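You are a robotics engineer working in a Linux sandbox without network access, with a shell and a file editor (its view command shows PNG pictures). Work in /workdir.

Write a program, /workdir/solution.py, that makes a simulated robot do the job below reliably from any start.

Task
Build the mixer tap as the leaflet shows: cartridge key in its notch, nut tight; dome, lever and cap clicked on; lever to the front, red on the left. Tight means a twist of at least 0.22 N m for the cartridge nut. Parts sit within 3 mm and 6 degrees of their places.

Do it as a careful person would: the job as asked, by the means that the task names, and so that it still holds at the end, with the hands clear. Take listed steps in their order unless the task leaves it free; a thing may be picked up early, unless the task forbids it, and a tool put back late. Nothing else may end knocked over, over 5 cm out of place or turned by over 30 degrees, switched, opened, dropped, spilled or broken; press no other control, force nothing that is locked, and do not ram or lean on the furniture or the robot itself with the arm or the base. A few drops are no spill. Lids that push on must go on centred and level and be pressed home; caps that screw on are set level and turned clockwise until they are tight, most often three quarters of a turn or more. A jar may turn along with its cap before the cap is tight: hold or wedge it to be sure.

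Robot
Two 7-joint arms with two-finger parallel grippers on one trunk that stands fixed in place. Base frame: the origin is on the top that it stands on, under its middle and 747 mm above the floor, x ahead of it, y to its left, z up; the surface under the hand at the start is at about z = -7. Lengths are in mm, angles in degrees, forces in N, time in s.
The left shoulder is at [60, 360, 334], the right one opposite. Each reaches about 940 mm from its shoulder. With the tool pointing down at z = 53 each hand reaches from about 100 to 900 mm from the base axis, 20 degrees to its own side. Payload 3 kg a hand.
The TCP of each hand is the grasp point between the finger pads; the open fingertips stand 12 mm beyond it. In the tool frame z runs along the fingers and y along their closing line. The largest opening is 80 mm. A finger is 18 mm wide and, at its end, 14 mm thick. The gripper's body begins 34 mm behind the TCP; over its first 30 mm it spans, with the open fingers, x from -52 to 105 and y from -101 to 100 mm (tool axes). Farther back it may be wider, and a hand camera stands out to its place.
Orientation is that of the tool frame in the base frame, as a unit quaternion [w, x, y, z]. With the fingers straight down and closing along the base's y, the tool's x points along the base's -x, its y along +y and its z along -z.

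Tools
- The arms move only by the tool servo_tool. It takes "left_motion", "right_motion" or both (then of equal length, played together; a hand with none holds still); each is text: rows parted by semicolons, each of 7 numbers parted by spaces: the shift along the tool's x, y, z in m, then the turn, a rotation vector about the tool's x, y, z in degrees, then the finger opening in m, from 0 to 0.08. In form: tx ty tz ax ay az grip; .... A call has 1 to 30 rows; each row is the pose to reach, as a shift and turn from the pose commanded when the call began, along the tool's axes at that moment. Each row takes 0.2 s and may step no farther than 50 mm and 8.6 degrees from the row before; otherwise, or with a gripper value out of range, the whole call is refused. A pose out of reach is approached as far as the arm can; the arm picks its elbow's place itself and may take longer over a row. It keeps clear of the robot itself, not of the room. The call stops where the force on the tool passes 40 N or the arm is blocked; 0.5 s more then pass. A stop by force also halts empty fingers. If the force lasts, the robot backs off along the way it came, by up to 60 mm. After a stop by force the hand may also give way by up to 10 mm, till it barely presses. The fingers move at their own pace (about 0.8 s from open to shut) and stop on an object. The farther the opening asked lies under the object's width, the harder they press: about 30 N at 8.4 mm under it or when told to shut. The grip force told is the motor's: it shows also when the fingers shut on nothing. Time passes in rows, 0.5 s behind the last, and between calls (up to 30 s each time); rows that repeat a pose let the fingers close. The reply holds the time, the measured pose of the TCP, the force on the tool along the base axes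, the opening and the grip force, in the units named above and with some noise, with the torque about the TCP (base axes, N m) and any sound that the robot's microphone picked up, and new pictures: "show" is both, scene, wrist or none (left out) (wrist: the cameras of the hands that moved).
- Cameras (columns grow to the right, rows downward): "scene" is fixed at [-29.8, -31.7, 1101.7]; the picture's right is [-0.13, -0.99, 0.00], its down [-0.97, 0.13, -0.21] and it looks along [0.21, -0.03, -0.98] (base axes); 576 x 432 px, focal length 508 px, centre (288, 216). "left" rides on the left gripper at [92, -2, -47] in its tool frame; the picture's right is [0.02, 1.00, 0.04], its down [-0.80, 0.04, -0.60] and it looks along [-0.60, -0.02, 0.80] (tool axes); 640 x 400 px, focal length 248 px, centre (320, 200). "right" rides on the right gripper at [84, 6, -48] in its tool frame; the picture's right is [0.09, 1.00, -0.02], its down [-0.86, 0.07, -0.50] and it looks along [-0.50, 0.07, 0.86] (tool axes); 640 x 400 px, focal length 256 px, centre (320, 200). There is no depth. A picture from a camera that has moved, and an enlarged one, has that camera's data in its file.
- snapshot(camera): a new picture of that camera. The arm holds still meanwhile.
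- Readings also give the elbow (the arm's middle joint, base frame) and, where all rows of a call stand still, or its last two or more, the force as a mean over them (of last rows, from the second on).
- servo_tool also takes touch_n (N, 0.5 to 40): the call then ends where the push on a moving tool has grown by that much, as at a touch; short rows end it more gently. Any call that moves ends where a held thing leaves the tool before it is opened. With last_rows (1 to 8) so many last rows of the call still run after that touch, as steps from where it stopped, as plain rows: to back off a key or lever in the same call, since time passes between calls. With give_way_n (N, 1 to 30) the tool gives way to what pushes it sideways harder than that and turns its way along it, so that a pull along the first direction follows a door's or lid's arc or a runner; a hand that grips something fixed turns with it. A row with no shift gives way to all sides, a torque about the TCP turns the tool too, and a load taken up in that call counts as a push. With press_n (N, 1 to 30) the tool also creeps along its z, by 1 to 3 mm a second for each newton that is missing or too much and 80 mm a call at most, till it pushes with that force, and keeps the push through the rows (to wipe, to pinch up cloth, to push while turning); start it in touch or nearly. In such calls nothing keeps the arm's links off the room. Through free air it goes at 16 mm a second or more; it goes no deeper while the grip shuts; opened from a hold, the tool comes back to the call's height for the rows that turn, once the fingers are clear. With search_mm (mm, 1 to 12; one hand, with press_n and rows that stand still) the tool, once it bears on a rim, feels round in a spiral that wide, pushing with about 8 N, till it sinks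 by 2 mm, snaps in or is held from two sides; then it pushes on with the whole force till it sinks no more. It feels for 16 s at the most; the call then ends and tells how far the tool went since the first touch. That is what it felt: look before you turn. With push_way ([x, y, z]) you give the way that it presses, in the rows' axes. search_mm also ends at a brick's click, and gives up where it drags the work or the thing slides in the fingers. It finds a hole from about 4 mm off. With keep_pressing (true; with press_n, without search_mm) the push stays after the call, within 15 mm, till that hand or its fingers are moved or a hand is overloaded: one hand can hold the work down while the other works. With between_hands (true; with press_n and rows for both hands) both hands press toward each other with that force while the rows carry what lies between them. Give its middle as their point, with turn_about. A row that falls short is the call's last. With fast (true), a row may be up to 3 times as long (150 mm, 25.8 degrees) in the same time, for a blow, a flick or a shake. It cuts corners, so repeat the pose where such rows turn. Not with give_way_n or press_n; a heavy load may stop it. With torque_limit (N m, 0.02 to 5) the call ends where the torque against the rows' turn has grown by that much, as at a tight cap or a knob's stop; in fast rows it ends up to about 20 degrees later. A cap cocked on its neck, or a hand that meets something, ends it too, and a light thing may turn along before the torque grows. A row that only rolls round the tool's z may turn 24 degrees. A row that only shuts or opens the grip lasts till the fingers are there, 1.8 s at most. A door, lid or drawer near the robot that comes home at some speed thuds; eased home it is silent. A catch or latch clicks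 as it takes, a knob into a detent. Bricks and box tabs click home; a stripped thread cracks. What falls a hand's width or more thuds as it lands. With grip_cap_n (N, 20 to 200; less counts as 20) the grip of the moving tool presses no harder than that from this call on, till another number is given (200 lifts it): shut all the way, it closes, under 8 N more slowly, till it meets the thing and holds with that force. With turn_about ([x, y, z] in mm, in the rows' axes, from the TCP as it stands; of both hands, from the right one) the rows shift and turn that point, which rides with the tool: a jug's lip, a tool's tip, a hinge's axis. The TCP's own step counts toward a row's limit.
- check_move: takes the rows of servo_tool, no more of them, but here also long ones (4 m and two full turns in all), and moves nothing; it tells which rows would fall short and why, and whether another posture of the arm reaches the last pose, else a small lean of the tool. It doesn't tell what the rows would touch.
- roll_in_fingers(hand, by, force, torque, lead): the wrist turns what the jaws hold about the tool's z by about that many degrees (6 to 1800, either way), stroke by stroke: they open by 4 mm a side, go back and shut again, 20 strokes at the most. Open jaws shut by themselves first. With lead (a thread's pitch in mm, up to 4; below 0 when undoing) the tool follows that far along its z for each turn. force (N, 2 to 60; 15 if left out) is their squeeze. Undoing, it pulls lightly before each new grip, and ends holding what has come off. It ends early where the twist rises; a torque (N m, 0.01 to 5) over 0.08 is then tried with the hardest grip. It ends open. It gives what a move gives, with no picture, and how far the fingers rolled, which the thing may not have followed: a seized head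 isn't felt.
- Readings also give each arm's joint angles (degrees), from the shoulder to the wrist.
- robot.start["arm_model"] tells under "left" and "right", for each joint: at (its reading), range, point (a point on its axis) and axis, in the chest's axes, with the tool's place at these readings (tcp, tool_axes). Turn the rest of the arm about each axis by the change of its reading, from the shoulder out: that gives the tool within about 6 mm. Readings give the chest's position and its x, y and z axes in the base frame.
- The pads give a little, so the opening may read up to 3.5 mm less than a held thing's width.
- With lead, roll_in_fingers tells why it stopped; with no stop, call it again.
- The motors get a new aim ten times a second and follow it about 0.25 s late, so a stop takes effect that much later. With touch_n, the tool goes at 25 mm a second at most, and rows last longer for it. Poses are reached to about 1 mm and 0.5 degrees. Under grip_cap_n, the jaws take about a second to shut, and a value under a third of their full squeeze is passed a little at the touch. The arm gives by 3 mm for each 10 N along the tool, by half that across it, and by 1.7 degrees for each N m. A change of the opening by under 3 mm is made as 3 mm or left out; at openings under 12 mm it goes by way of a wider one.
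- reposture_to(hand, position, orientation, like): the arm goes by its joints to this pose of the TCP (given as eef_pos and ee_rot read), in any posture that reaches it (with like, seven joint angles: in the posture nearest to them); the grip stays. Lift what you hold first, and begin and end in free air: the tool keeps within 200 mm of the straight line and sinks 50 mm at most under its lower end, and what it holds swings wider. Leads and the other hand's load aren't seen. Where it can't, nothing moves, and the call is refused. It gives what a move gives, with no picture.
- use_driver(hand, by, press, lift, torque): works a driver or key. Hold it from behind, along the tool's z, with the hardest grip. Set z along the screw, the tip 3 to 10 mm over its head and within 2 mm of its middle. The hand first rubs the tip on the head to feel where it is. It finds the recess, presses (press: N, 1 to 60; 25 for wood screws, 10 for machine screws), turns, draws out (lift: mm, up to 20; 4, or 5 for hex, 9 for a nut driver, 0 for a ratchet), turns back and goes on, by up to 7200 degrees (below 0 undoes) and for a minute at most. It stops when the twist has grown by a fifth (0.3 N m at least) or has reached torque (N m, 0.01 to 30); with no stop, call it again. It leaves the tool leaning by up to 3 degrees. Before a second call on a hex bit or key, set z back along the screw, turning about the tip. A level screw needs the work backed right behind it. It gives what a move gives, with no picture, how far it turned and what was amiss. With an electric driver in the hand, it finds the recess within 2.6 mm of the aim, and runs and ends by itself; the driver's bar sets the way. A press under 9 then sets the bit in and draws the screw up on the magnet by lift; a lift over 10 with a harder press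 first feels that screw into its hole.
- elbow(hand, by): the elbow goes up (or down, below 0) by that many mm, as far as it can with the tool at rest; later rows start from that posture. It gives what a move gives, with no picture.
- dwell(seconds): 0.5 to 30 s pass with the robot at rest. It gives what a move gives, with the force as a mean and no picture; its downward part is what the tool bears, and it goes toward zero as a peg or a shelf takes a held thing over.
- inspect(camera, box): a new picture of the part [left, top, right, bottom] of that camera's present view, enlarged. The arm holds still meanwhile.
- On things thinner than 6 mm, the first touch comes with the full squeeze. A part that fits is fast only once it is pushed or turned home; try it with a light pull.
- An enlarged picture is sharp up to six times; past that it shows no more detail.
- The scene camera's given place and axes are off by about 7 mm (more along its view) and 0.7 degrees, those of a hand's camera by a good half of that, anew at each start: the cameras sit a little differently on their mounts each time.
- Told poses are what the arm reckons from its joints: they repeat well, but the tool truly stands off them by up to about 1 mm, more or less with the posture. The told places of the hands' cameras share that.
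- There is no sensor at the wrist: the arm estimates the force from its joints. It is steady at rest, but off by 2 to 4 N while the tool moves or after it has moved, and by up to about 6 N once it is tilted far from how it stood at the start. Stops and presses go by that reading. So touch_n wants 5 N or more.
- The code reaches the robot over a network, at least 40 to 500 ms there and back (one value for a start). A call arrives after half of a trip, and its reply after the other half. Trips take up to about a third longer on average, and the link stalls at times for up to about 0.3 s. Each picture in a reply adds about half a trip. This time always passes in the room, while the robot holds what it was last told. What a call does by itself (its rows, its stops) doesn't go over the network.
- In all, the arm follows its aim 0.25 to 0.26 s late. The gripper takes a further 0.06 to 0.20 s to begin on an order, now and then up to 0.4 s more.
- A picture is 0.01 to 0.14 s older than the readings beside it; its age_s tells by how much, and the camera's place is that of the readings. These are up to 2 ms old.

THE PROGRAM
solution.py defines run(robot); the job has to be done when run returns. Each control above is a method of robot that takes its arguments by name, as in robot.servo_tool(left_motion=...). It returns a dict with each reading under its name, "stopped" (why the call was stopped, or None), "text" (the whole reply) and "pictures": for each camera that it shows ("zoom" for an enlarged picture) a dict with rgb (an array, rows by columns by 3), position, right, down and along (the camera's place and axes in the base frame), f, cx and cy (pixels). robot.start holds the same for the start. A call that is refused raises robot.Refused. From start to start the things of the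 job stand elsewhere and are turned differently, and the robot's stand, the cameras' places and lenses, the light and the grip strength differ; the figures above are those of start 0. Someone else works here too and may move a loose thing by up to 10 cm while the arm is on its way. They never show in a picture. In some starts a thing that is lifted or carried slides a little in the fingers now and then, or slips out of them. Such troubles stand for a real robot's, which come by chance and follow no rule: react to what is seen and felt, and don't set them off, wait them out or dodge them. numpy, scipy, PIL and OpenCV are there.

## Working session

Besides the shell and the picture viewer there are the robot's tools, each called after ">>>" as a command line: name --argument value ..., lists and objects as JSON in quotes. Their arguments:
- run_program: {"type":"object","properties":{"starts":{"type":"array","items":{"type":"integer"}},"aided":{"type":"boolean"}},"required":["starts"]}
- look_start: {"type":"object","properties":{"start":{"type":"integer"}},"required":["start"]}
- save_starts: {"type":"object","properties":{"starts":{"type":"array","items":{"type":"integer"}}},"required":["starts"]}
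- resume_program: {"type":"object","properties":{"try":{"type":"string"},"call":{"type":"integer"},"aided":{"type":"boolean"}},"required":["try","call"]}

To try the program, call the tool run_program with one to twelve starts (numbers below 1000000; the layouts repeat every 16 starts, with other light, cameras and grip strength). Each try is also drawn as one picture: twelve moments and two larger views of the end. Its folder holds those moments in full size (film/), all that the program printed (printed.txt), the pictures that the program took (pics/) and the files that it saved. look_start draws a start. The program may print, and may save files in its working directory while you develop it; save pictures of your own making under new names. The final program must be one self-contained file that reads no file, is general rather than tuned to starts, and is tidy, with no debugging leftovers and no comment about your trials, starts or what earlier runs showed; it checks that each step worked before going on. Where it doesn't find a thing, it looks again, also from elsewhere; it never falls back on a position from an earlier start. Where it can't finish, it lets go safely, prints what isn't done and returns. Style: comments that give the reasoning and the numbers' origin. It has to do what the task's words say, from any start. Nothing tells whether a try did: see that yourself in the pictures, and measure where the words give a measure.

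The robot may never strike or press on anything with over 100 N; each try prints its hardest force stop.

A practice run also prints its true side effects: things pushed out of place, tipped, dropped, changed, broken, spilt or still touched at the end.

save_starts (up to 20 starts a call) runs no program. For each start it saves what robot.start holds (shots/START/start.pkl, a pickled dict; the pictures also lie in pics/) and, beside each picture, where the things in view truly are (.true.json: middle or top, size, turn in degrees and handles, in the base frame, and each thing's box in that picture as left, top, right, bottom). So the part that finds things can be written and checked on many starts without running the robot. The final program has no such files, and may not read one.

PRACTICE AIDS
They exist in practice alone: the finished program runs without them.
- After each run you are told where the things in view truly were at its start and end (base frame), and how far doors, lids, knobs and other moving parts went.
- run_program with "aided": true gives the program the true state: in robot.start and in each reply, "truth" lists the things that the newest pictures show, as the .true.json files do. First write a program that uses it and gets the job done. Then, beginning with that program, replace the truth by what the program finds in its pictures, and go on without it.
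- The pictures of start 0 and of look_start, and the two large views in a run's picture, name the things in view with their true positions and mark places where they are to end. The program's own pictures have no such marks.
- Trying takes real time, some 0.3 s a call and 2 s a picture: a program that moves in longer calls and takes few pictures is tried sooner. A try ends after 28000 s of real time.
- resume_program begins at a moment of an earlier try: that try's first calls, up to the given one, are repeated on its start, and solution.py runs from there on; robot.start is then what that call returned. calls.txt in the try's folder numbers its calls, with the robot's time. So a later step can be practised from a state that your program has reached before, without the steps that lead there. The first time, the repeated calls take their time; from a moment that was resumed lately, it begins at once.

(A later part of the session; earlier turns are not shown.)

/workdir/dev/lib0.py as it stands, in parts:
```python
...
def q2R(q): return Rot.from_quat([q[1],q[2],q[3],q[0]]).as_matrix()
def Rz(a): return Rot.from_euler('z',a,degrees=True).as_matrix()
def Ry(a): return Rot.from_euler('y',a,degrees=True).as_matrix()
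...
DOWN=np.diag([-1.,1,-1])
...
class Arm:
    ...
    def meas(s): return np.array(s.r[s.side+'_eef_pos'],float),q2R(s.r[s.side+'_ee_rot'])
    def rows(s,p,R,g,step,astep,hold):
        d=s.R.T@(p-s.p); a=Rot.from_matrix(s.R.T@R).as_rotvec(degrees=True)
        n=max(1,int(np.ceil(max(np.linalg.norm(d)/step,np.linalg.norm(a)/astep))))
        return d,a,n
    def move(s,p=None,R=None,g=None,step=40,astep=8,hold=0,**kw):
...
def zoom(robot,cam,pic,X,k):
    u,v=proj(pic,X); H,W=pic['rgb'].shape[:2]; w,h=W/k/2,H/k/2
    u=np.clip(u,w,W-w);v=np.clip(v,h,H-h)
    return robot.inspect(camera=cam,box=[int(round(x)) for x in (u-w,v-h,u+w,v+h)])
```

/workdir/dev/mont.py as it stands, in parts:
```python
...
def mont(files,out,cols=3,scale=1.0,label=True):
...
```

```bash
cd /workdir && grep -v "^stopped" runs/009_start14/printed.txt | sed -e "s/'stops so far[^']*',\? \?//" -e "s/\"[a-z]* joints allow[^\"]*\",\? \?//" -e "s/the commanded pose now lies on the row's line, as far along as the tool got/CP/" -e "s/the force on the tool changed by as much as was asked/TOUCH/" | cut -c1-290 | head -72
```

```text
ring1 at 10.5 [252.5, 259.3, 27.3] F [0.8, 0.2, 0.8] T [-0.1, -0.07, 0.11] w 67.0 0.0 []
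ring1 shut 12.0 [252.5, 259.2, 27.1] F [0.7, -0.1, 0.8] T [-0.06, -0.07, 0.12] w 50.5 28.9 []
ring1 up 14.3 [252.8, 258.7, 169.7] F [0.2, 0.1, -1.4] T [-0.08, -0.02, -0.23] w 50.2 28.1 []
ring1 over 17.6 [364.7, 7.7, 111.4] F [0.2, -0.1, 0.6] T [-0.14, -0.09, -0.04] w 50.2 28.2 []
ring1 in 20.0 [365.1, 7.9, 65.9] F [0.1, -0.1, -0.9] T [0.0, -0.17, -0.05] w 50.2 28.4 []
ring1 open 21.0 [365.1, 7.9, 65.9] F [0.1, -0.1, -0.8] T [0.02, -0.18, -0.06] w 65.2 0.0 []
spout at 27.5 [390.3, 253.3, 34.3] F [0.8, 0.8, 1.2] T [-0.08, 0.06, -0.19] w 68.1 0.1 []
spout shut 29.2 [389.8, 253.2, 34.6] F [1.0, 0.7, 1.4] T [0.07, 0.08, -0.22] w 51.0 29.7 []
spout up 31.5 [389.7, 253.0, 169.8] F [0.5, 0.0, -0.9] T [0.04, 0.04, -0.2] w 51.0 29.1 []
spout over 35.8 [365.0, 7.7, 130.4] F [-1.3, -0.5, -1.3] T [0.02, -0.27, -0.18] w 51.0 29.0 []
spout in 39.4 [365.3, 7.6, 72.1] F [0.1, -0.6, -1.5] T [-0.06, -0.03, -0.1] w 51.0 29.0 ["stopped in row 14 (right hand): TOUCH; CP"]
spout press 41.7 [365.9, 8.0, 71.0] F [-3.2, -7.6, 18.7] T [0.3, 0.15, 0.0] w 51.0 28.8 []
spout open 43.5 [365.9, 7.9, 71.1] F [0.1, -0.4, 0.1] T [-0.04, 0.12, -0.14] w 65.0 0.0 []
short [-1.5  0.4 -7.1] []
short [ 1.   0.1 55.1] ["right hand out of reach, approached as far as the arm can: row 2 (row 2: the arm would meet the robot's body; short by 21.0 mm and 0.0 degrees)", ]
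short [ 1.   0.2 90.4] ["right hand out of reach, approached as far as the arm can: row 1 (row 1: the arm would meet the robot's body; short by 11.0 mm and 0.0 degrees)", ]
ring2 at 51.4 [248.0, 326.2, 117.8] F [0.6, 0.9, 0.7] T [-0.2, -0.12, -0.13] w 68.1 0.1 ["right hand out of reach, approached as far as the arm can: row 1 (row 1: the arm would meet the robot's body; short by 11.0 mm and 0.0 degrees)"]
ring2 shut 53.0 [248.0, 326.2, 117.8] F [0.7, 0.9, 0.7] T [-0.21, -0.11, -0.13] w 0.0 22.8 []
short [ 1.   0.2 50.4] ["right hand out of reach, approached as far as the arm can: row 1 (row 1: the arm would meet the robot's body; short by 13.0 mm and 0.0 degrees)", ]
ring2 up 54.8 [246.9, 326.5, 170.3] F [0.2, -0.1, -0.3] T [-0.1, -0.03, -0.11] w 0.0 22.4 []
ring2 over 58.4 [364.9, 7.6, 111.6] F [0.7, 0.3, 0.0] T [0.04, -0.08, -0.11] w 0.0 22.5 []
ring2 in 60.5 [365.3, 7.8, 86.1] F [-1.1, -0.3, 0.6] T [-0.15, -0.34, -0.04] w 0.0 22.4 ["stopped in row 7 (right hand): TOUCH; CP"]
ring2 open 66.1 [364.9, 7.6, 87.2] F [-1.1, -0.8, 2.5] T [-0.13, -0.28, -0.11] w 0.0 0.0 []
short [ 99.6 185.4  65.9] ['left hand out of reach, approached as far as the arm can: row 6 (row 6: the arm would meet the other arm; short by 26.0 mm and 2.0 degrees)', ]
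short [ 99.8 185.4 155. ] ['left hand out of reach, approached as far as the arm can: row 1 (row 1: the arm would meet the other arm; short by 37.0 mm and 0.0 degrees)', ]
short [ 99.8 185.4 190. ] ['left hand out of reach, approached as far as the arm can: row 1 (row 1: the arm would meet the other arm; short by 12.0 mm and 0.0 degrees)', ]
cart at 75.5 [256.3, 25.9, 236.0] F [0.5, 0.8, -0.6] T [-0.08, 0.08, 0.15] w 38.9 0.1 ['left hand out of reach, approached as far as the arm can: row 1 (row 1: the arm would meet the other arm; short by 12.0 mm and 0.0 degrees)', ]
cart shut 76.7 [256.3, 25.9, 235.9] F [0.6, 0.7, -0.6] T [-0.08, 0.08, 0.15] w 0.0 23.2 []
short [ 99.8 185.4 150. ] ['left hand out of reach, approached as far as the arm can: row 1 (row 1: the arm would meet the other arm; short by 14.0 mm and 0.0 degrees)', ]
short [ 99.8 185.4  66. ] ['left hand out of reach, approached as far as the arm can: row 1 (row 1: the arm would meet the other arm; short by 37.0 mm and 0.0 degrees)', ]
cart up 78.2 [256.3, 25.9, 236.0] F [0.6, 0.8, -0.6] T [-0.09, 0.09, 0.15] w 0.0 22.9 ['left hand out of reach, approached as far as the arm can: row 1 (row 1: the arm would meet the other arm; short by 37.0 mm and 0.0 degrees)', ]
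short [-108.5   18.2   66. ] ['left hand out of reach, approached as far as the arm can: row 1 (row 1: the arm would meet the other arm; short by 21.0 mm and 7.0 degrees)', ]
short [-106.5   17.7   86.7] ['left hand out of reach, approached as far as the arm can: row 1 (row 1: the arm would meet the other arm; short by 14.0 mm and 0.0 degrees)', ]
cart over 79.8 [258.3, 25.4, 234.0] F [-0.1, 1.1, -0.3] T [-0.13, -0.07, 0.07] w 0.0 23.2 ['left hand out of reach, approached as far as the arm can: row 1 (row 1: the arm would meet the other arm; short by 14.0 mm and 0.0 degrees)', ]
short [-91.28571429  15.27142857 114.85714286] ['left hand out of reach, approached as far as the arm can: row 1 (row 1: the arm would meet the other arm; short by 5.0 mm and 0.0 degrees)', ]
cart in 80.6 [258.3, 25.5, 234.0] F [-0.2, 1.1, -0.3] T [-0.12, -0.08, 0.07] w 0.0 22.6 ['left hand out of reach, approached as far as the arm can: row 1 (row 1: the arm would meet the other arm; short by 5.0 mm and 0.0 degrees)', ]
cart press 83.0 [258.4, 25.7, 186.6] F [-4.8, 3.1, 11.0] T [0.24, -0.86, 0.3] w 0.0 23.2 []
cart open 84.1 [258.3, 25.8, 186.4] F [-5.5, 3.2, 10.8] T [0.29, -0.78, 0.27] w 36.5 0.1 []
short [-100.7   16.7   31.9] ['left hand out of reach, approached as far as the arm can: row 1 (row 1: the arm would meet the other arm; short by 29.0 mm and 0.0 degrees)', ]
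short [-100.5   16.6   -3.6] ['left hand out of reach, approached as far as the arm can: row 1 (row 1: the arm would meet the other arm; short by 34.0 mm and 0.0 degrees)', ]
short [-134.2 -422.6  -64.1] ['left hand out of reach, approached as far as the arm can: row 1 (row 1: the arm would meet the other arm; short by 32.0 mm and 3.0 degrees)', ]
short [121.2 -32.7 -74.4] ['right hand out of reach, approached as far as the arm can: row 1 (row 1: the arm would meet the other arm; short by 36.0 mm and 7.0 degrees)', ]
short [121.2 -32.7  46.6] ['right hand out of reach, approached as far as the arm can: row 1 (row 1: the arm would meet the other arm; short by 33.0 mm and 0.0 degrees)', ]
short [121.3 -32.7  81.6] ['right hand out of reach, approached as far as the arm can: row 1 (row 1: the arm would meet the other arm; short by 12.0 mm and 0.0 degrees)', ]
nut at 91.7 [365.1, 7.6, 95.6] F [2.0, 8.1, -9.9] T [-0.57, 0.28, -0.88] w 2.3 0.0 ['right hand out of reach, approached as far as the arm can: row 1 (row 1: the arm would meet the other arm; short by 12.0 mm and 0.0 degrees)', ]
nut shut 92.6 [366.6, 6.0, 95.2] F [7.7, 6.3, -10.9] T [-0.85, 0.42, -0.92] w 0.0 22.6 ['the right forearm leant on something, up to 5 N', ]
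short [122.8 -34.4  40.9] ['right hand out of reach, approached as far as the arm can: row 1 (row 1: the arm would meet the other arm; short by 15.0 mm and 0.0 degrees)', 'the right forearm leant on something, up to 8 N', ]
short [122.8 -34.4 -75.1] ['right hand out of reach, approached as far as the arm can: row 1 (row 1: the arm would meet the other arm; short by 37.0 mm and 0.0 degrees)', ]
nut up 94.2 [366.6, 5.9, 94.9] F [7.9, 6.0, -11.8] T [-0.83, 0.33, -0.93] w 0.0 22.8 ['right hand out of reach, approached as far as the arm can: row 1 (row 1: the arm would meet the other arm; short by 37.0 mm and 0.0 degrees)', ]
nut over 96.3 [366.2, 6.1, 100.7] F [0.8, 0.7, -0.5] T [-0.02, 0.05, -0.15] w 0.0 22.7 ['the right forearm leant on something, up to 10 N', 'stopped in row 3 (right hand): the force on the tool passed its limit at 49 N (the readings are from after the stop) (hand on the other arm); the com
nut in 97.6 [364.8, 7.2, 90.0] F [0.0, -0.1, 1.0] T [0.01, 0.02, 0.03] w 0.0 21.7 []
nut roll 99.7 [364.8, 7.2, 90.0] F [0.0, -0.1, 0.9] T [0.0, 0.02, 0.03] w 0.0 22.6 ['fingers rolled: 0.0', 'strokes: 0', 'stopped: the jaws are shut, and hold nothing']
nut open 105.4 [364.7, 7.4, 90.0] F [-0.3, -0.2, 0.9] T [0.08, 0.02, 0.02] w 2.3 0.1 []
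short [ 109.9 -188.1  -78. ] ['right hand out of reach, approached as far as the arm can: row 1 (row 1: the arm would meet the other arm; short by 34.0 mm and 6.0 degrees)', ]
short [ 109.9 -188.1   28.5] ['right hand out of reach, approached as far as the arm can: row 1 (row 1: the arm would meet the other arm; short by 37.0 mm and 0.0 degrees)', ]
short [ 109.9 -188.1   63.5] ['right hand out of reach, approached as far as the arm can: row 1 (row 1: the arm would meet the other arm; short by 12.0 mm and 0.0 degrees)', ]
stop at 111.8 [365.1, 7.9, 92.0] F [2.1, -9.6, -3.3] T [0.04, -0.19, -0.11] w 2.3 0.0 ['right hand out of reach, approached as far as the arm can: row 1 (row 1: the arm would meet the other arm; short by 12.0 mm and 0.0 degrees)', ]
stop shut 112.6 [364.3, 9.7, 93.0] F [1.2, -5.6, -2.2] T [0.07, -0.22, -0.08] w 0.0 22.9 []
short [ 109.1 -186.3   24.5] ['right hand out of reach, approached as far as the arm can: row 1 (row 1: the arm would meet the other arm; short by 15.0 mm and 0.0 degrees)', ]
short [ 109.1 -186.3  -77. ] ['right hand out of reach, approached as far as the arm can: row 1 (row 1: the arm would meet the other arm; short by 38.0 mm and 0.0 degrees)', ]
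stop up 114.1 [364.3, 9.7, 93.0] F [1.0, -5.7, -2.1] T [0.07, -0.23, -0.08] w 0.0 22.2 ['right hand out of reach, approached as far as the arm can: row 1 (row 1: the arm would meet the other arm; short by 38.0 mm and 0.0 degrees)', ]
stop over 116.3 [367.0, 2.6, 124.6] F [-0.3, 0.6, -1.5] T [-0.06, -0.09, -0.2] w 0.0 22.8 ['stopped in row 3 (left hand): the force on the tool passed its limit at 44 N (the readings are from after the stop) (hand on the other arm); the commanded pose is now the measured one']
short [ 1.4 -3.6 14.7] ['right hand out of reach, approached as far as the arm can: row 3 (row 3: the arm would meet the other arm; short by 3.0 mm and 0.0 degrees)', ]
stop in 117.6 [366.2, 4.1, 114.7] F [-1.4, -0.2, 0.3] T [-0.09, -0.11, -0.07] w 0.0 22.1 ['right hand out of reach, approached as far as the arm can: row 3 (row 3: the arm would meet the other arm; short by 3.0 mm and 0.0 degrees)', ]
stop open 118.7 [366.2, 4.0, 114.7] F [-1.4, -0.1, 0.4] T [-0.1, -0.11, -0.07] w 47.6 0.0 []
short [  1.5  -3.7 -39.6] ['right hand out of reach, approached as far as the arm can: row 1 (row 1: the arm would meet the other arm; short by 40.0 mm and 0.0 degrees)', ]
short [-1.6 58.  -6.9] ["right hand out of reach, approached as far as the arm can: row 8 (row 8: the arm would meet the robot's body; short by 22.0 mm and 3.0 degrees)", ]
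dome at 127.4 [367.5, -323.2, 13.5] F [-0.3, -0.9, 0.1] T [0.06, -0.16, -0.12] w 69.6 0.2 []
dome shut 128.9 [367.1, -323.6, 13.1] F [-0.2, -0.7, 0.0] T [0.09, -0.11, -0.21] w 0.0 22.7 []
dome up 132.9 [367.5, -323.1, 170.2] F [-0.3, 1.0, 0.3] T [-0.25, -0.12, -0.18] w 0.0 22.7 []
short [ 5.9 -5.6 -2.7] []
dome over 140.4 [370.7, 2.1, 141.6] F [8.9, -20.3, -3.4] T [1.94, 0.87, 0.51] w 0.0 22.7 []
```

```bash
cd /workdir && ls -l --time-style=full-iso runs/009_start14/solution.py runs/009_start14/film.png solution.py
cat dev/lib0.py > solution.py; cat >> solution.py <<'EOF'
import pickle
def run(robot):
    L=Arm(robot,'left');R=Arm(robot,'right')
    out={}
    def keep(n,A,r): out[n]=(r['pictures']['zoom'],{k:v for k,v in A.r.items() if k not in('pictures','truth')})
    def grab(n,A,X,k):
        pic=dict(robot.start['pictures'][A.side])
        p0=np.array(robot.start[A.side+'_eef_pos']);R0=q2R(robot.start[A.side+'_ee_rot'])
        p1,R1=A.meas();M=R1@R0.T
        pic['position']=p1+M@(pic['position']-p0)
        for a in('right','down','along'): pic[a]=M@pic[a]
        keep(n,A,zoom(robot,A.side,pic,X,k))
    for A,sg in((L,1),(R,-1)):
        A.move([*A.p[:2],400]);A.move([460,sg*360,400]);A.move([200,sg*735,400],Rz(sg*70)@DOWN)
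        print(A.r[A.side+'_joint angles'])
    for A,sg in((L,1),(R,-1)):
        A.move([460,sg*360,400],DOWN);print(A.r[A.side+'_joint angles'])
        A.move([400,200 if sg>0 else -250,390],DOWN@Ry(28),hold=2);print(A.r[A.side+'_joint angles'])
        for i in range(2):
            for j in range(2): keep(f'{A.side}_t{i}{j}',A,robot.inspect(camera=A.side,box=[j*320,i*200,j*320+320,i*200+200]))
        for s in(-1,1): grab(f'{A.side}_pad80_{s}',A,A.p+A.R@[0,s*45,3],4)
        A.move(g=14,hold=4);grab(f'{A.side}_pad14',A,A.p+A.R@[0,0,3],4)
        A.move([460,sg*360,400],DOWN,g=80);A.move([200,sg*735,400],Rz(sg*70)@DOWN)
    out['start']={k:v for k,v in robot.start.items()}
    pickle.dump(out,open('views.pkl','wb'))
EOF
```

```text
-rw-r--r-- 1 agent agent 1396090 1970-01-01 00:00:00.000000000 +0000 runs/009_start14/film.png
-rw-r--r-- 1 agent agent    6123 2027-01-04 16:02:02.974519220 +0000 runs/009_start14/solution.py
-rw-r--r-- 1 agent agent    6123 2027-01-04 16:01:53.441980192 +0000 solution.py
```

>>> run_program --starts '[16,17,18,19,20,21,22,23]' --aided true

```text
start 16: the program ran to its end; ended at 45 s after 30 calls; force stops 0; side effects: none; picture: runs/010_start16/film.png
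truly, at the start (base frame, mm): glide ring middle [143.0, 162.0, 14.0], turned 75.0 degrees; swivel spout middle [254.0, -89.0, 15.0], turned 94.0 degrees; glide ring middle [133.0, 87.0, 14.0], turned 57.0 degrees; mixer cartridge middle [397.0, -410.0, 23.0], turned 81.0 degrees; heat stop ring middle [122.0, 15.0, 15.0], turned 27.0 degrees; cartridge nut middle [88.0, -243.0, 1.0], turned 18.0 degrees; dome cover middle [400.0, -118.0, 6.0], turned -6.0 degrees; red and blue index cap middle [223.0, -201.0, -1.0], turned 89.0 degrees; leaflet middle [543.0, -262.0, 125.0], turned -90.0 degrees; tap grease carton middle [610.0, 271.0, 12.0], turned -104.0 degrees; pipe clips carton middle [583.0, -650.0, 26.0], turned -92.0 degrees
truly, at the end (base frame, mm): glide ring middle [143.0, 162.0, 14.0], turned 75.0 degrees; swivel spout middle [254.0, -89.0, 15.0], turned 94.0 degrees; glide ring middle [133.0, 87.0, 14.0], turned 57.0 degrees; mixer cartridge middle [397.0, -410.0, 23.0], turned 81.0 degrees; heat stop ring middle [122.0, 15.0, 15.0], turned 27.0 degrees; cartridge nut middle [88.0, -243.0, 1.0], turned 18.0 degrees; dome cover middle [400.0, -118.0, 6.0], turned -6.0 degrees; mixer lever middle [229.0, -579.0, 9.0], turned -13.0 degrees; red and blue index cap middle [223.0, -201.0, -1.0], turned 89.0 degrees
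[-29.5, -34.8, -33.1, 136.4, -18.9, 74.6, 17.5]
[-37.2, -32.5, -27.2, 136.6, -14.9, 73.4, 13.5]
[6.6, -28.7, -5.7, 137.1, -2.8, 71.4, 2.3]
[14.4, -15.1, 5.0, 124.3, 10.1, 97.5, 17.9]
[-1.6, -28.6, 1.2, 137.1, 0.6, 71.4, -0.8]
[3.9, -17.8, 9.0, 126.7, 8.3, 98.6, 11.0]

start 17: the program ran to its end; ended at 55 s after 30 calls; force stops 0; side effects: none; picture: runs/010_start17/film.png
truly, at the start (base frame, mm): glide ring middle [209.0, 197.0, 17.0], turned 118.0 degrees; swivel spout middle [233.0, -141.0, 19.0], turned 42.0 degrees; glide ring middle [257.0, 147.0, 17.0], turned 146.0 degrees; mixer cartridge middle [477.0, -407.0, 27.0], turned -20.0 degrees; heat stop ring middle [308.0, 96.0, 18.0], turned 13.0 degrees; cartridge nut middle [381.0, -442.0, 5.0], turned -75.0 degrees; dome cover middle [440.0, -151.0, 10.0], turned -160.0 degrees; mixer lever middle [475.0, -337.0, 13.0], turned -122.0 degrees; red and blue index cap middle [291.0, -222.0, 3.0], turned 74.0 degrees; leaflet middle [642.0, -59.0, 129.0], turned -77.0 degrees; tap grease carton middle [553.0, 464.0, 16.0], turned -68.0 degrees; tap parts board middle [289.0, 177.0, 12.0], turned -45.0 degrees
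truly, at the end (base frame, mm): dome cover middle [440.0, -151.0, 10.0], turned -160.0 degrees
[-33.6, -33.5, -30.0, 136.6, -16.5, 73.8, 15.3]
[-34.8, -33.4, -29.0, 136.9, -16.2, 73.5, 15.0]
[2.7, -28.6, -2.4, 137.1, -1.2, 71.6, 0.8]
[10.6, -15.2, 8.5, 124.3, 10.8, 97.6, 17.2]
[1.7, -28.5, -1.5, 137.1, -0.9, 71.4, 0.7]
[7.3, -17.9, 5.9, 126.7, 7.8, 98.4, 11.9]

start 18: the program ran to its end; ended at 40 s after 30 calls; force stops 0; side effects: none; picture: runs/010_start18/film.png
truly, at the start (base frame, mm): glide ring middle [144.0, 197.0, 12.0], turned 117.0 degrees; swivel spout middle [380.0, 101.0, 14.0], turned 28.0 degrees; glide ring middle [168.0, 128.0, 12.0], turned 119.0 degrees; heat stop ring middle [190.0, 58.0, 13.0], turned 44.0 degrees; cartridge nut middle [269.0, -197.0, 0.0], turned -160.0 degrees; dome cover middle [443.0, -161.0, 5.0], turned 159.0 degrees; mixer lever middle [387.0, -353.0, 8.0], turned 52.0 degrees; red and blue index cap middle [278.0, -61.0, -2.0], turned 20.0 degrees; leaflet middle [624.0, 17.0, 124.0], turned -83.0 degrees; tap grease carton middle [661.0, 507.0, 11.0], turned -129.0 degrees
truly, at the end (base frame, mm): glide ring middle [144.0, 197.0, 12.0], turned 117.0 degrees; swivel spout middle [380.0, 101.0, 14.0], turned 28.0 degrees; glide ring middle [168.0, 128.0, 12.0], turned 119.0 degrees; mixer cartridge middle [198.0, -443.0, 22.0], turned 63.0 degrees; heat stop ring middle [190.0, 58.0, 13.0], turned 44.0 degrees; cartridge nut middle [269.0, -197.0, 0.0], turned -160.0 degrees; dome cover middle [443.0, -161.0, 5.0], turned 159.0 degrees; mixer lever middle [387.0, -353.0, 8.0], turned 52.0 degrees; red and blue index cap middle [278.0, -61.0, -2.0], turned 20.0 degrees
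[-34.2, -33.2, -29.4, 136.4, -16.1, 73.9, 15.0]
[-34.4, -33.3, -29.4, 136.6, -16.3, 73.8, 14.9]
[2.0, -28.7, -1.9, 137.2, -0.8, 71.4, 0.7]
[9.9, -15.3, 9.0, 124.3, 10.9, 97.6, 17.1]
[1.9, -28.8, -1.8, 137.2, -0.9, 71.4, 0.7]
[7.5, -17.8, 5.8, 126.6, 7.8, 98.3, 12.0]

start 19: the program ran to its end; ended at 52 s after 30 calls; force stops 0; side effects: none; picture: runs/010_start19/film.png
truly, at the start (base frame, mm): glide ring middle [110.0, 145.0, 18.0], turned -100.0 degrees; swivel spout middle [100.0, -92.0, 21.0], turned 95.0 degrees; glide ring middle [120.0, 79.0, 18.0], turned 116.0 degrees; mixer cartridge middle [460.0, -168.0, 30.0], turned -54.0 degrees; heat stop ring middle [129.0, 15.0, 19.0], turned -119.0 degrees; cartridge nut middle [443.0, -284.0, 7.0], turned 60.0 degrees; dome cover middle [108.0, -209.0, 12.0], turned -155.0 degrees; mixer lever middle [299.0, -371.0, 15.0], turned -78.0 degrees; red and blue index cap middle [386.0, -356.0, 5.0], turned -128.0 degrees; leaflet middle [608.0, -85.0, 131.0], turned -81.0 degrees
truly, at the end (base frame, mm): glide ring middle [110.0, 145.0, 18.0], turned -100.0 degrees; swivel spout middle [100.0, -92.0, 21.0], turned 95.0 degrees; glide ring middle [120.0, 79.0, 18.0], turned 116.0 degrees; mixer cartridge middle [460.0, -168.0, 30.0], turned -54.0 degrees; heat stop ring middle [129.0, 15.0, 19.0], turned -119.0 degrees; cartridge nut middle [443.0, -284.0, 7.0], turned 60.0 degrees; dome cover middle [108.0, -209.0, 12.0], turned -155.0 degrees; mixer lever middle [299.0, -371.0, 15.0], turned -78.0 degrees; red and blue index cap middle [386.0, -356.0, 5.0], turned -128.0 degrees
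[-20.4, -38.8, -39.9, 135.9, -24.4, 76.9, 22.2]
[-36.0, -32.5, -28.2, 136.3, -15.1, 73.7, 14.0]
[16.5, -29.2, -13.9, 136.8, -7.3, 72.2, 6.5]
[24.4, -15.2, -4.0, 124.4, 8.6, 97.2, 19.7]
[-0.8, -28.5, 0.7, 137.0, 0.1, 71.7, 0.0]
[4.8, -17.9, 8.2, 126.7, 8.1, 98.5, 11.2]

start 20: the program ran to its end; ended at 42 s after 30 calls; force stops 0; side effects: none; picture: runs/010_start20/film.png
truly, at the start (base frame, mm): glide ring middle [254.0, 324.0, 19.0], turned 95.0 degrees; swivel spout middle [189.0, 147.0, 22.0], turned 10.0 degrees; glide ring middle [264.0, 256.0, 19.0], turned 96.0 degrees; mixer cartridge middle [208.0, -196.0, 30.0], turned 70.0 degrees; heat stop ring middle [275.0, 192.0, 20.0], turned 99.0 degrees; cartridge nut middle [273.0, -11.0, 8.0], turned -143.0 degrees; dome cover middle [382.0, -224.0, 13.0], turned -60.0 degrees; mixer lever middle [323.0, -89.0, 16.0], turned -7.0 degrees; red and blue index cap middle [250.0, 54.0, 6.0], turned -109.0 degrees; leaflet middle [636.0, 32.0, 132.0], turned -68.0 degrees; tap grease carton middle [571.0, 615.0, 20.0], turned -129.0 degrees; tap parts board middle [312.0, 265.0, 15.0], turned -81.0 degrees
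truly, at the end (base frame, mm): glide ring middle [254.0, 324.0, 19.0], turned 95.0 degrees; swivel spout middle [189.0, 147.0, 22.0], turned 10.0 degrees; glide ring middle [264.0, 256.0, 19.0], turned 96.0 degrees; mixer cartridge middle [208.0, -196.0, 30.0], turned 70.0 degrees; heat stop ring middle [275.0, 192.0, 20.0], turned 99.0 degrees; cartridge nut middle [273.0, -11.0, 8.0], turned -143.0 degrees; dome cover middle [382.0, -224.0, 13.0], turned -60.0 degrees; mixer lever middle [323.0, -89.0, 16.0], turned -7.0 degrees; red and blue index cap middle [250.0, 54.0, 6.0], turned -109.0 degrees
[-41.2, -31.2, -23.8, 136.5, -12.7, 73.0, 12.1]
[-23.0, -37.6, -38.2, 136.0, -22.7, 76.1, 20.6]
[-5.1, -28.4, 4.6, 136.8, 2.0, 71.7, -1.7]
[2.7, -15.9, 15.4, 124.4, 12.2, 97.9, 15.4]
[13.9, -29.1, -11.9, 136.9, -6.2, 71.9, 5.3]
[19.6, -17.9, -5.0, 126.9, 5.5, 97.9, 14.5]

start 21: the program ran to its end; ended at 49 s after 30 calls; force stops 0; side effects: none; picture: runs/010_start21/film.png
truly, at the start (base frame, mm): glide ring middle [249.0, 262.0, 13.0], turned 73.0 degrees; swivel spout middle [369.0, 203.0, 21.0], turned 127.0 degrees; glide ring middle [242.0, 192.0, 13.0], turned 82.0 degrees; mixer cartridge middle [524.0, -239.0, 25.0], turned 79.0 degrees; heat stop ring middle [237.0, 117.0, 14.0], turned 86.0 degrees; cartridge nut middle [216.0, -193.0, 2.0], turned 78.0 degrees; dome cover middle [257.0, -375.0, 7.0], turned 96.0 degrees; mixer lever middle [441.0, -6.0, 10.0], turned -81.0 degrees; red and blue index cap middle [482.0, -129.0, -1.0], turned 64.0 degrees; leaflet middle [617.0, 25.0, 126.0], turned -83.0 degrees; pipe clips carton middle [731.0, -581.0, 28.0], turned -38.0 degrees; tap grease carton middle [595.0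, 450.0, 13.0], turned -90.0 degrees
truly, at the end (base frame, mm): glide ring middle [249.0, 262.0, 13.0], turned 73.0 degrees; swivel spout middle [369.0, 203.0, 21.0], turned 127.0 degrees; glide ring middle [242.0, 192.0, 13.0], turned 82.0 degrees; mixer cartridge middle [524.0, -239.0, 25.0], turned 79.0 degrees; heat stop ring middle [237.0, 117.0, 14.0], turned 86.0 degrees; cartridge nut middle [216.0, -193.0, 2.0], turned 78.0 degrees; dome cover middle [257.0, -375.0, 7.0], turned 96.0 degrees; mixer lever middle [441.0, -6.0, 10.0], turned -81.0 degrees; red and blue index cap middle [482.0, -129.0, -1.0], turned 64.0 degrees
[-31.2, -34.3, -31.9, 136.4, -18.1, 74.5, 16.6]
[-34.6, -33.2, -29.0, 136.6, -16.3, 73.7, 15.2]
[5.1, -28.5, -4.3, 137.0, -2.1, 71.4, 1.8]
[12.9, -15.3, 6.3, 124.4, 10.4, 97.5, 17.6]
[1.7, -28.5, -1.6, 137.0, -0.7, 71.5, 0.4]
[7.2, -17.9, 6.0, 126.7, 7.5, 98.4, 11.8]

start 22: the program ran to its end; ended at 52 s after 30 calls; force stops 0; side effects: none; picture: runs/010_start22/film.png
truly, at the start (base frame, mm): glide ring middle [348.0, 361.0, 20.0], turned 101.0 degrees; swivel spout middle [239.0, 124.0, 20.0], turned 86.0 degrees; glide ring middle [351.0, 294.0, 20.0], turned 92.0 degrees; mixer cartridge middle [197.0, 40.0, 28.0], turned -177.0 degrees; heat stop ring middle [352.0, 228.0, 21.0], turned 40.0 degrees; cartridge nut middle [236.0, 4.0, 6.0], turned -56.0 degrees; dome cover middle [146.0, -37.0, 11.0], turned 85.0 degrees; mixer lever middle [285.0, -236.0, 14.0], turned 18.0 degrees; red and blue index cap middle [268.0, -334.0, 4.0], turned -133.0 degrees; leaflet middle [549.0, -107.0, 130.0], turned -101.0 degrees; tap parts board middle [393.0, 295.0, 15.0], turned -89.0 degrees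; tap grease carton middle [735.0, 533.0, 19.0], turned -158.0 degrees; pipe clips carton middle [586.0, -464.0, 32.0], turned -100.0 degrees
truly, at the end (base frame, mm): glide ring middle [348.0, 361.0, 20.0], turned 101.0 degrees; swivel spout middle [239.0, 124.0, 20.0], turned 86.0 degrees; glide ring middle [351.0, 294.0, 20.0], turned 92.0 degrees; mixer cartridge middle [197.0, 40.0, 28.0], turned -177.0 degrees; heat stop ring middle [352.0, 228.0, 21.0], turned 40.0 degrees; cartridge nut middle [236.0, 4.0, 6.0], turned -56.0 degrees; dome cover middle [146.0, -37.0, 11.0], turned 85.0 degrees; mixer lever middle [285.0, -236.0, 14.0], turned 18.0 degrees; red and blue index cap middle [268.0, -334.0, 4.0], turned -133.0 degrees
[-42.4, -31.0, -22.7, 136.6, -12.2, 72.9, 11.4]
[-26.1, -35.8, -35.6, 136.0, -20.7, 75.6, 19.1]
[-6.3, -28.7, 5.3, 137.1, 2.8, 71.5, -2.7]
[1.5, -15.9, 16.6, 124.2, 12.2, 98.1, 15.2]
[9.6, -28.9, -8.3, 137.1, -4.1, 71.5, 3.8]
[15.3, -17.6, -1.2, 126.6, 6.2, 98.2, 13.6]

start 23: the program ran to its end; ended at 39 s after 30 calls; force stops 0; side effects: none; picture: runs/010_start23/film.png
truly, at the start (base frame, mm): glide ring middle [257.0, 355.0, 16.0], turned -76.0 degrees; swivel spout middle [442.0, 228.0, 18.0], turned -23.0 degrees; glide ring middle [273.0, 284.0, 16.0], turned -84.0 degrees; mixer cartridge middle [116.0, 13.0, 26.0], turned -77.0 degrees; heat stop ring middle [292.0, 216.0, 17.0], turned -76.0 degrees; cartridge nut middle [428.0, -11.0, 3.0], turned 63.0 degrees; dome cover middle [370.0, -434.0, 8.0], turned -116.0 degrees; mixer lever middle [187.0, -68.0, 11.0], turned 165.0 degrees; red and blue index cap middle [222.0, -253.0, 1.0], turned -120.0 degrees; leaflet middle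 [622.0, -27.0, 127.0], turned -89.0 degrees; tap parts board middle [320.0, 297.0, 11.0], turned -76.0 degrees; tap grease carton middle [707.0, 555.0, 13.0], turned -136.0 degrees
truly, at the end (base frame, mm): glide ring middle [257.0, 355.0, 16.0], turned -76.0 degrees; swivel spout middle [442.0, 228.0, 18.0], turned -23.0 degrees; glide ring middle [273.0, 284.0, 16.0], turned -84.0 degrees; mixer cartridge middle [116.0, 13.0, 26.0], turned -77.0 degrees; heat stop ring middle [292.0, 216.0, 17.0], turned -76.0 degrees; cartridge nut middle [428.0, -11.0, 3.0], turned 63.0 degrees; dome cover middle [370.0, -434.0, 8.0], turned -116.0 degrees; mixer lever middle [187.0, -68.0, 11.0], turned 165.0 degrees; red and blue index cap middle [222.0, -253.0, 1.0], turned -120.0 degrees
[-35.6, -33.0, -28.5, 136.6, -15.7, 73.7, 14.4]
[-27.7, -35.5, -34.7, 136.2, -19.8, 75.0, 18.0]
[0.9, -28.7, -0.8, 137.2, -0.5, 71.4, 0.6]
[8.8, -15.4, 10.1, 124.2, 10.8, 97.6, 16.9]
[7.8, -29.0, -6.8, 137.2, -3.6, 71.5, 3.1]
[13.5, -17.7, 0.4, 126.7, 6.7, 98.2, 13.2]
```

```bash
cd /workdir && sed -i "s/;print(A.r\[A.side+'_joint angles'\])//; /^        print(A.r/d" solution.py
```

```text
(no output)
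```

>>> run_program --starts '[24,25,26,27,28,29,30,31]' --aided true

```text
start 24: the program ran to its end; ended at 40 s after 30 calls; force stops 0; side effects: none; picture: runs/011_start24/film.png
truly, at the start (base frame, mm): glide ring middle [277.0, 305.0, 11.0], turned -110.0 degrees; swivel spout middle [415.0, 115.0, 13.0], turned 163.0 degrees; glide ring middle [265.0, 234.0, 11.0], turned 87.0 degrees; mixer cartridge middle [351.0, -321.0, 21.0], turned 169.0 degrees; heat stop ring middle [252.0, 166.0, 12.0], turned -78.0 degrees; cartridge nut middle [309.0, -192.0, -1.0], turned 68.0 degrees; dome cover middle [164.0, -43.0, 4.0], turned -72.0 degrees; mixer lever middle [174.0, 42.0, 6.0], turned -83.0 degrees; red and blue index cap middle [365.0, -264.0, -4.0], turned -53.0 degrees; leaflet middle [602.0, 80.0, 123.0], turned -79.0 degrees; tap parts board middle [313.0, 226.0, 6.0], turned -100.0 degrees; tap grease carton middle [623.0, 437.0, 11.0], turned -86.0 degrees
truly, at the end (base frame, mm): glide ring middle [277.0, 305.0, 11.0], turned -110.0 degrees; swivel spout middle [415.0, 115.0, 13.0], turned 163.0 degrees; glide ring middle [265.0, 234.0, 11.0], turned 87.0 degrees; mixer cartridge middle [351.0, -321.0, 21.0], turned 169.0 degrees; heat stop ring middle [252.0, 166.0, 12.0], turned -78.0 degrees; cartridge nut middle [309.0, -192.0, -1.0], turned 68.0 degrees; dome cover middle [164.0, -43.0, 4.0], turned -72.0 degrees; mixer lever middle [174.0, 42.0, 6.0], turned -83.0 degrees; red and blue index cap middle [365.0, -264.0, -4.0], turned -53.0 degrees

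start 25: the program ran to its end; ended at 45 s after 30 calls; force stops 0; side effects: none; picture: runs/011_start25/film.png
truly, at the start (base frame, mm): glide ring middle [311.0, 337.0, 17.0], turned -74.0 degrees; swivel spout middle [405.0, 185.0, 24.0], turned -34.0 degrees; glide ring middle [311.0, 271.0, 17.0], turned -110.0 degrees; mixer cartridge middle [235.0, 119.0, 28.0], turned 119.0 degrees; heat stop ring middle [311.0, 208.0, 18.0], turned -77.0 degrees; cartridge nut middle [339.0, -212.0, 5.0], turned 29.0 degrees; dome cover middle [150.0, 51.0, 10.0], turned 44.0 degrees; mixer lever middle [256.0, -197.0, 13.0], turned -167.0 degrees; red and blue index cap middle [157.0, -239.0, 3.0], turned 32.0 degrees; leaflet middle [602.0, -3.0, 129.0], turned -97.0 degrees; tap grease carton middle [697.0, 441.0, 15.0], turned -161.0 degrees; tap parts board middle [355.0, 271.0, 12.0], turned -90.0 degrees
truly, at the end (base frame, mm): glide ring middle [311.0, 337.0, 17.0], turned -74.0 degrees; swivel spout middle [405.0, 185.0, 24.0], turned -34.0 degrees; glide ring middle [311.0, 271.0, 17.0], turned -110.0 degrees; mixer cartridge middle [235.0, 119.0, 28.0], turned 119.0 degrees; heat stop ring middle [311.0, 208.0, 18.0], turned -77.0 degrees; cartridge nut middle [339.0, -212.0, 5.0], turned 29.0 degrees; dome cover middle [150.0, 51.0, 10.0], turned 44.0 degrees; mixer lever middle [256.0, -197.0, 13.0], turned -167.0 degrees; red and blue index cap middle [157.0, -239.0, 3.0], turned 32.0 degrees

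start 26: the program ran to its end; ended at 42 s after 30 calls; force stops 0; side effects: none; picture: runs/011_start26/film.png
truly, at the start (base frame, mm): glide ring middle [331.0, 437.0, 18.0], turned 73.0 degrees; swivel spout middle [77.0, 145.0, 19.0], turned 45.0 degrees; glide ring middle [308.0, 371.0, 18.0], turned -115.0 degrees; mixer cartridge middle [197.0, 166.0, 28.0], turned -101.0 degrees; heat stop ring middle [285.0, 307.0, 19.0], turned -110.0 degrees; cartridge nut middle [50.0, -201.0, 5.0], turned 20.0 degrees; dome cover middle [283.0, -70.0, 10.0], turned -133.0 degrees; mixer lever middle [209.0, 38.0, 13.0], turned -5.0 degrees; red and blue index cap middle [111.0, -52.0, 3.0], turned -18.0 degrees; leaflet middle [552.0, 122.0, 129.0], turned -112.0 degrees; tap parts board middle [348.0, 357.0, 13.0], turned -110.0 degrees
truly, at the end (base frame, mm): glide ring middle [331.0, 437.0, 18.0], turned 73.0 degrees; swivel spout middle [77.0, 145.0, 19.0], turned 45.0 degrees; glide ring middle [308.0, 371.0, 18.0], turned -115.0 degrees; mixer cartridge middle [197.0, 166.0, 28.0], turned -101.0 degrees; heat stop ring middle [285.0, 307.0, 19.0], turned -110.0 degrees; cartridge nut middle [50.0, -201.0, 5.0], turned 20.0 degrees; dome cover middle [283.0, -70.0, 10.0], turned -133.0 degrees; mixer lever middle [209.0, 38.0, 13.0], turned -5.0 degrees; red and blue index cap middle [111.0, -52.0, 3.0], turned -18.0 degrees; envelopes carton middle [364.0, -961.0, 52.0], turned -100.0 degrees

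start 27: the program ran to its end; ended at 52 s after 30 calls; force stops 0; side effects: none; picture: runs/011_start27/film.png
truly, at the start (base frame, mm): glide ring middle [284.0, 422.0, 15.0], turned -95.0 degrees; swivel spout middle [382.0, 299.0, 25.0], turned 163.0 degrees; glide ring middle [274.0, 352.0, 15.0], turned 83.0 degrees; mixer cartridge middle [264.0, -110.0, 25.0], turned 28.0 degrees; heat stop ring middle [266.0, 283.0, 16.0], turned -97.0 degrees; dome cover middle [428.0, 69.0, 7.0], turned -72.0 degrees; mixer lever middle [196.0, -216.0, 10.0], turned -43.0 degrees; red and blue index cap middle [212.0, 150.0, 0.0], turned -177.0 degrees; leaflet middle [583.0, 60.0, 126.0], turned -101.0 degrees; tap parts board middle [319.0, 346.0, 10.0], turned -97.0 degrees
truly, at the end (base frame, mm): glide ring middle [284.0, 422.0, 15.0], turned -95.0 degrees; swivel spout middle [382.0, 299.0, 25.0], turned 163.0 degrees; glide ring middle [274.0, 352.0, 15.0], turned 83.0 degrees; mixer cartridge middle [264.0, -110.0, 25.0], turned 28.0 degrees; heat stop ring middle [266.0, 283.0, 16.0], turned -97.0 degrees; dome cover middle [428.0, 69.0, 7.0], turned -72.0 degrees; mixer lever middle [196.0, -216.0, 10.0], turned -43.0 degrees; red and blue index cap middle [212.0, 150.0, 0.0], turned -177.0 degrees

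start 28: the program ran to its end; ended at 56 s after 30 calls; force stops 0; side effects: none; picture: runs/011_start28/film.png
truly, at the start (base frame, mm): glide ring middle [115.0, 211.0, 16.0], turned -103.0 degrees; swivel spout middle [418.0, 136.0, 17.0], turned 33.0 degrees; glide ring middle [109.0, 140.0, 16.0], turned -85.0 degrees; mixer cartridge middle [286.0, -213.0, 25.0], turned -70.0 degrees; heat stop ring middle [99.0, 72.0, 17.0], turned -95.0 degrees; cartridge nut middle [442.0, -260.0, 4.0], turned -63.0 degrees; dome cover middle [132.0, -229.0, 8.0], turned -61.0 degrees; mixer lever middle [190.0, -55.0, 11.0], turned 84.0 degrees; red and blue index cap middle [263.0, -173.0, 1.0], turned 65.0 degrees; leaflet middle [610.0, 64.0, 128.0], turned -86.0 degrees; pipe clips carton middle [683.0, -500.0, 28.0], turned -29.0 degrees
truly, at the end (base frame, mm): glide ring middle [115.0, 211.0, 16.0], turned -103.0 degrees; swivel spout middle [418.0, 136.0, 17.0], turned 33.0 degrees; glide ring middle [109.0, 140.0, 16.0], turned -85.0 degrees; mixer cartridge middle [286.0, -213.0, 25.0], turned -70.0 degrees; heat stop ring middle [99.0, 72.0, 17.0], turned -95.0 degrees; cartridge nut middle [442.0, -260.0, 4.0], turned -63.0 degrees; dome cover middle [132.0, -229.0, 8.0], turned -61.0 degrees; mixer lever middle [190.0, -55.0, 11.0], turned 84.0 degrees; red and blue index cap middle [263.0, -173.0, 1.0], turned 65.0 degrees

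start 29: the program ran to its end; ended at 40 s after 30 calls; force stops 0; side effects: none; picture: runs/011_start29/film.png
truly, at the start (base frame, mm): glide ring middle [247.0, 386.0, 14.0], turned 84.0 degrees; swivel spout middle [339.0, 334.0, 31.0], turned 178.0 degrees; glide ring middle [258.0, 313.0, 14.0], turned 103.0 degrees; mixer cartridge middle [352.0, -22.0, 24.0], turned 125.0 degrees; heat stop ring middle [268.0, 242.0, 15.0], turned -178.0 degrees; cartridge nut middle [243.0, 80.0, 2.0], turned -33.0 degrees; dome cover middle [269.0, -45.0, 7.0], turned 103.0 degrees; mixer lever middle [341.0, -252.0, 9.0], turned -129.0 degrees; red and blue index cap middle [180.0, -130.0, -1.0], turned -117.0 degrees; leaflet middle [533.0, 120.0, 126.0], turned -100.0 degrees; tap parts board middle [302.0, 320.0, 9.0], turned -82.0 degrees; tap grease carton middle [652.0, 616.0, 14.0], turned -74.0 degrees
truly, at the end (base frame, mm): glide ring middle [247.0, 386.0, 14.0], turned 84.0 degrees; swivel spout middle [339.0, 334.0, 31.0], turned 178.0 degrees; glide ring middle [258.0, 313.0, 14.0], turned 103.0 degrees; mixer cartridge middle [352.0, -22.0, 24.0], turned 125.0 degrees; heat stop ring middle [268.0, 242.0, 15.0], turned -178.0 degrees; cartridge nut middle [243.0, 80.0, 2.0], turned -33.0 degrees; dome cover middle [269.0, -45.0, 7.0], turned 103.0 degrees; mixer lever middle [341.0, -252.0, 9.0], turned -129.0 degrees; red and blue index cap middle [180.0, -130.0, -1.0], turned -117.0 degrees

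start 30: the program ran to its end; ended at 43 s after 30 calls; force stops 0; side effects: none; picture: runs/011_start30/film.png
truly, at the start (base frame, mm): glide ring middle [247.0, 326.0, 18.0], turned 119.0 degrees; swivel spout middle [405.0, 203.0, 22.0], turned 19.0 degrees; glide ring middle [253.0, 259.0, 19.0], turned -88.0 degrees; mixer cartridge middle [157.0, -159.0, 30.0], turned -28.0 degrees; heat stop ring middle [255.0, 196.0, 20.0], turned 0.0 degrees; cartridge nut middle [244.0, 40.0, 7.0], turned 9.0 degrees; dome cover middle [366.0, -323.0, 11.0], turned 79.0 degrees; mixer lever middle [441.0, -130.0, 14.0], turned 152.0 degrees; red and blue index cap middle [281.0, -281.0, 4.0], turned -91.0 degrees; leaflet middle [615.0, 7.0, 130.0], turned -77.0 degrees; tap grease carton middle [628.0, 506.0, 17.0], turned -79.0 degrees; pipe clips carton middle [703.0, -409.0, 34.0], turned -21.0 degrees
truly, at the end (base frame, mm): glide ring middle [247.0, 326.0, 18.0], turned 119.0 degrees; swivel spout middle [405.0, 203.0, 22.0], turned 19.0 degrees; glide ring middle [253.0, 259.0, 19.0], turned -88.0 degrees; mixer cartridge middle [157.0, -159.0, 30.0], turned -28.0 degrees; heat stop ring middle [255.0, 196.0, 20.0], turned 0.0 degrees; cartridge nut middle [244.0, 40.0, 7.0], turned 9.0 degrees; dome cover middle [366.0, -323.0, 11.0], turned 79.0 degrees; mixer lever middle [441.0, -130.0, 14.0], turned 152.0 degrees; red and blue index cap middle [281.0, -281.0, 4.0], turned -91.0 degrees

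start 31: the program ran to its end; ended at 43 s after 30 calls; force stops 0; side effects: none; picture: runs/011_start31/film.png
truly, at the start (base frame, mm): glide ring middle [226.0, 396.0, 19.0], turned -83.0 degrees; swivel spout middle [12.0, 168.0, 20.0], turned -95.0 degrees; glide ring middle [240.0, 322.0, 19.0], turned 93.0 degrees; mixer cartridge middle [243.0, -86.0, 29.0], turned -166.0 degrees; heat stop ring middle [253.0, 255.0, 20.0], turned -155.0 degrees; cartridge nut middle [49.0, -140.0, 6.0], turned 115.0 degrees; dome cover middle [106.0, 11.0, 11.0], turned 63.0 degrees; mixer lever middle [335.0, 146.0, 13.0], turned 154.0 degrees; red and blue index cap middle [177.0, -198.0, 3.0], turned -65.0 degrees; leaflet middle [536.0, 149.0, 129.0], turned -75.0 degrees; tap parts board middle [283.0, 333.0, 14.0], turned -79.0 degrees; tap grease carton middle [507.0, 704.0, 17.0], turned -73.0 degrees
truly, at the end (base frame, mm): glide ring middle [226.0, 396.0, 19.0], turned -83.0 degrees; swivel spout middle [12.0, 168.0, 20.0], turned -95.0 degrees; glide ring middle [240.0, 322.0, 19.0], turned 93.0 degrees; mixer cartridge middle [243.0, -86.0, 29.0], turned -166.0 degrees; heat stop ring middle [253.0, 255.0, 20.0], turned -155.0 degrees; cartridge nut middle [49.0, -140.0, 6.0], turned 115.0 degrees; dome cover middle [106.0, 11.0, 11.0], turned 63.0 degrees; mixer lever middle [335.0, 146.0, 13.0], turned 154.0 degrees; red and blue index cap middle [177.0, -198.0, 3.0], turned -65.0 degrees
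```

```bash
cd /workdir && cat > dev/data.py <<'EOF'
import pickle,glob,json,numpy as np
def survey(s): return pickle.load(open(glob.glob(f'/workdir/runs/01[01]_start{s}/views.pkl')[0],'rb'))
SHORT={'glide ring':'ring','swivel spout':'spout','mixer cartridge':'cartridge','heat stop ring':'stop','cartridge nut':'nut','dome cover':'dome','mixer lever':'lever','red and blue index cap':'cap'}
def truth(s):
    out={}
    for k in (s%16,s%16+16):
        for c in ['scene','left','right']:
            for t in json.load(open(f'/workdir/shots/{k}/pics/000_{c}.true.json'))['things']:
                l=out.setdefault(SHORT.get(t['name'],t['name']),[])
                if not any(np.linalg.norm(np.subtract(t['centre'],u['centre']))<5 for u in l): l.append(t)
    return out
EOF
python3 -c "
import sys; sys.path.insert(0,'dev')
from data import *; from mont import mont
ims=[]
for s,side in [(16,'right'),(19,'left'),(24,'right'),(26,'left'),(29,'left'),(31,'right')]:
    d=survey(s)
    ims.append(np.vstack([np.hstack([d[f'{side}_t{i}{j}'][0]['rgb'] for j in range(2)]) for i in range(2)])[::-1,::-1])
mont(ims,'dev/m.png',2,.7)
"
```

```text
(no output)
```

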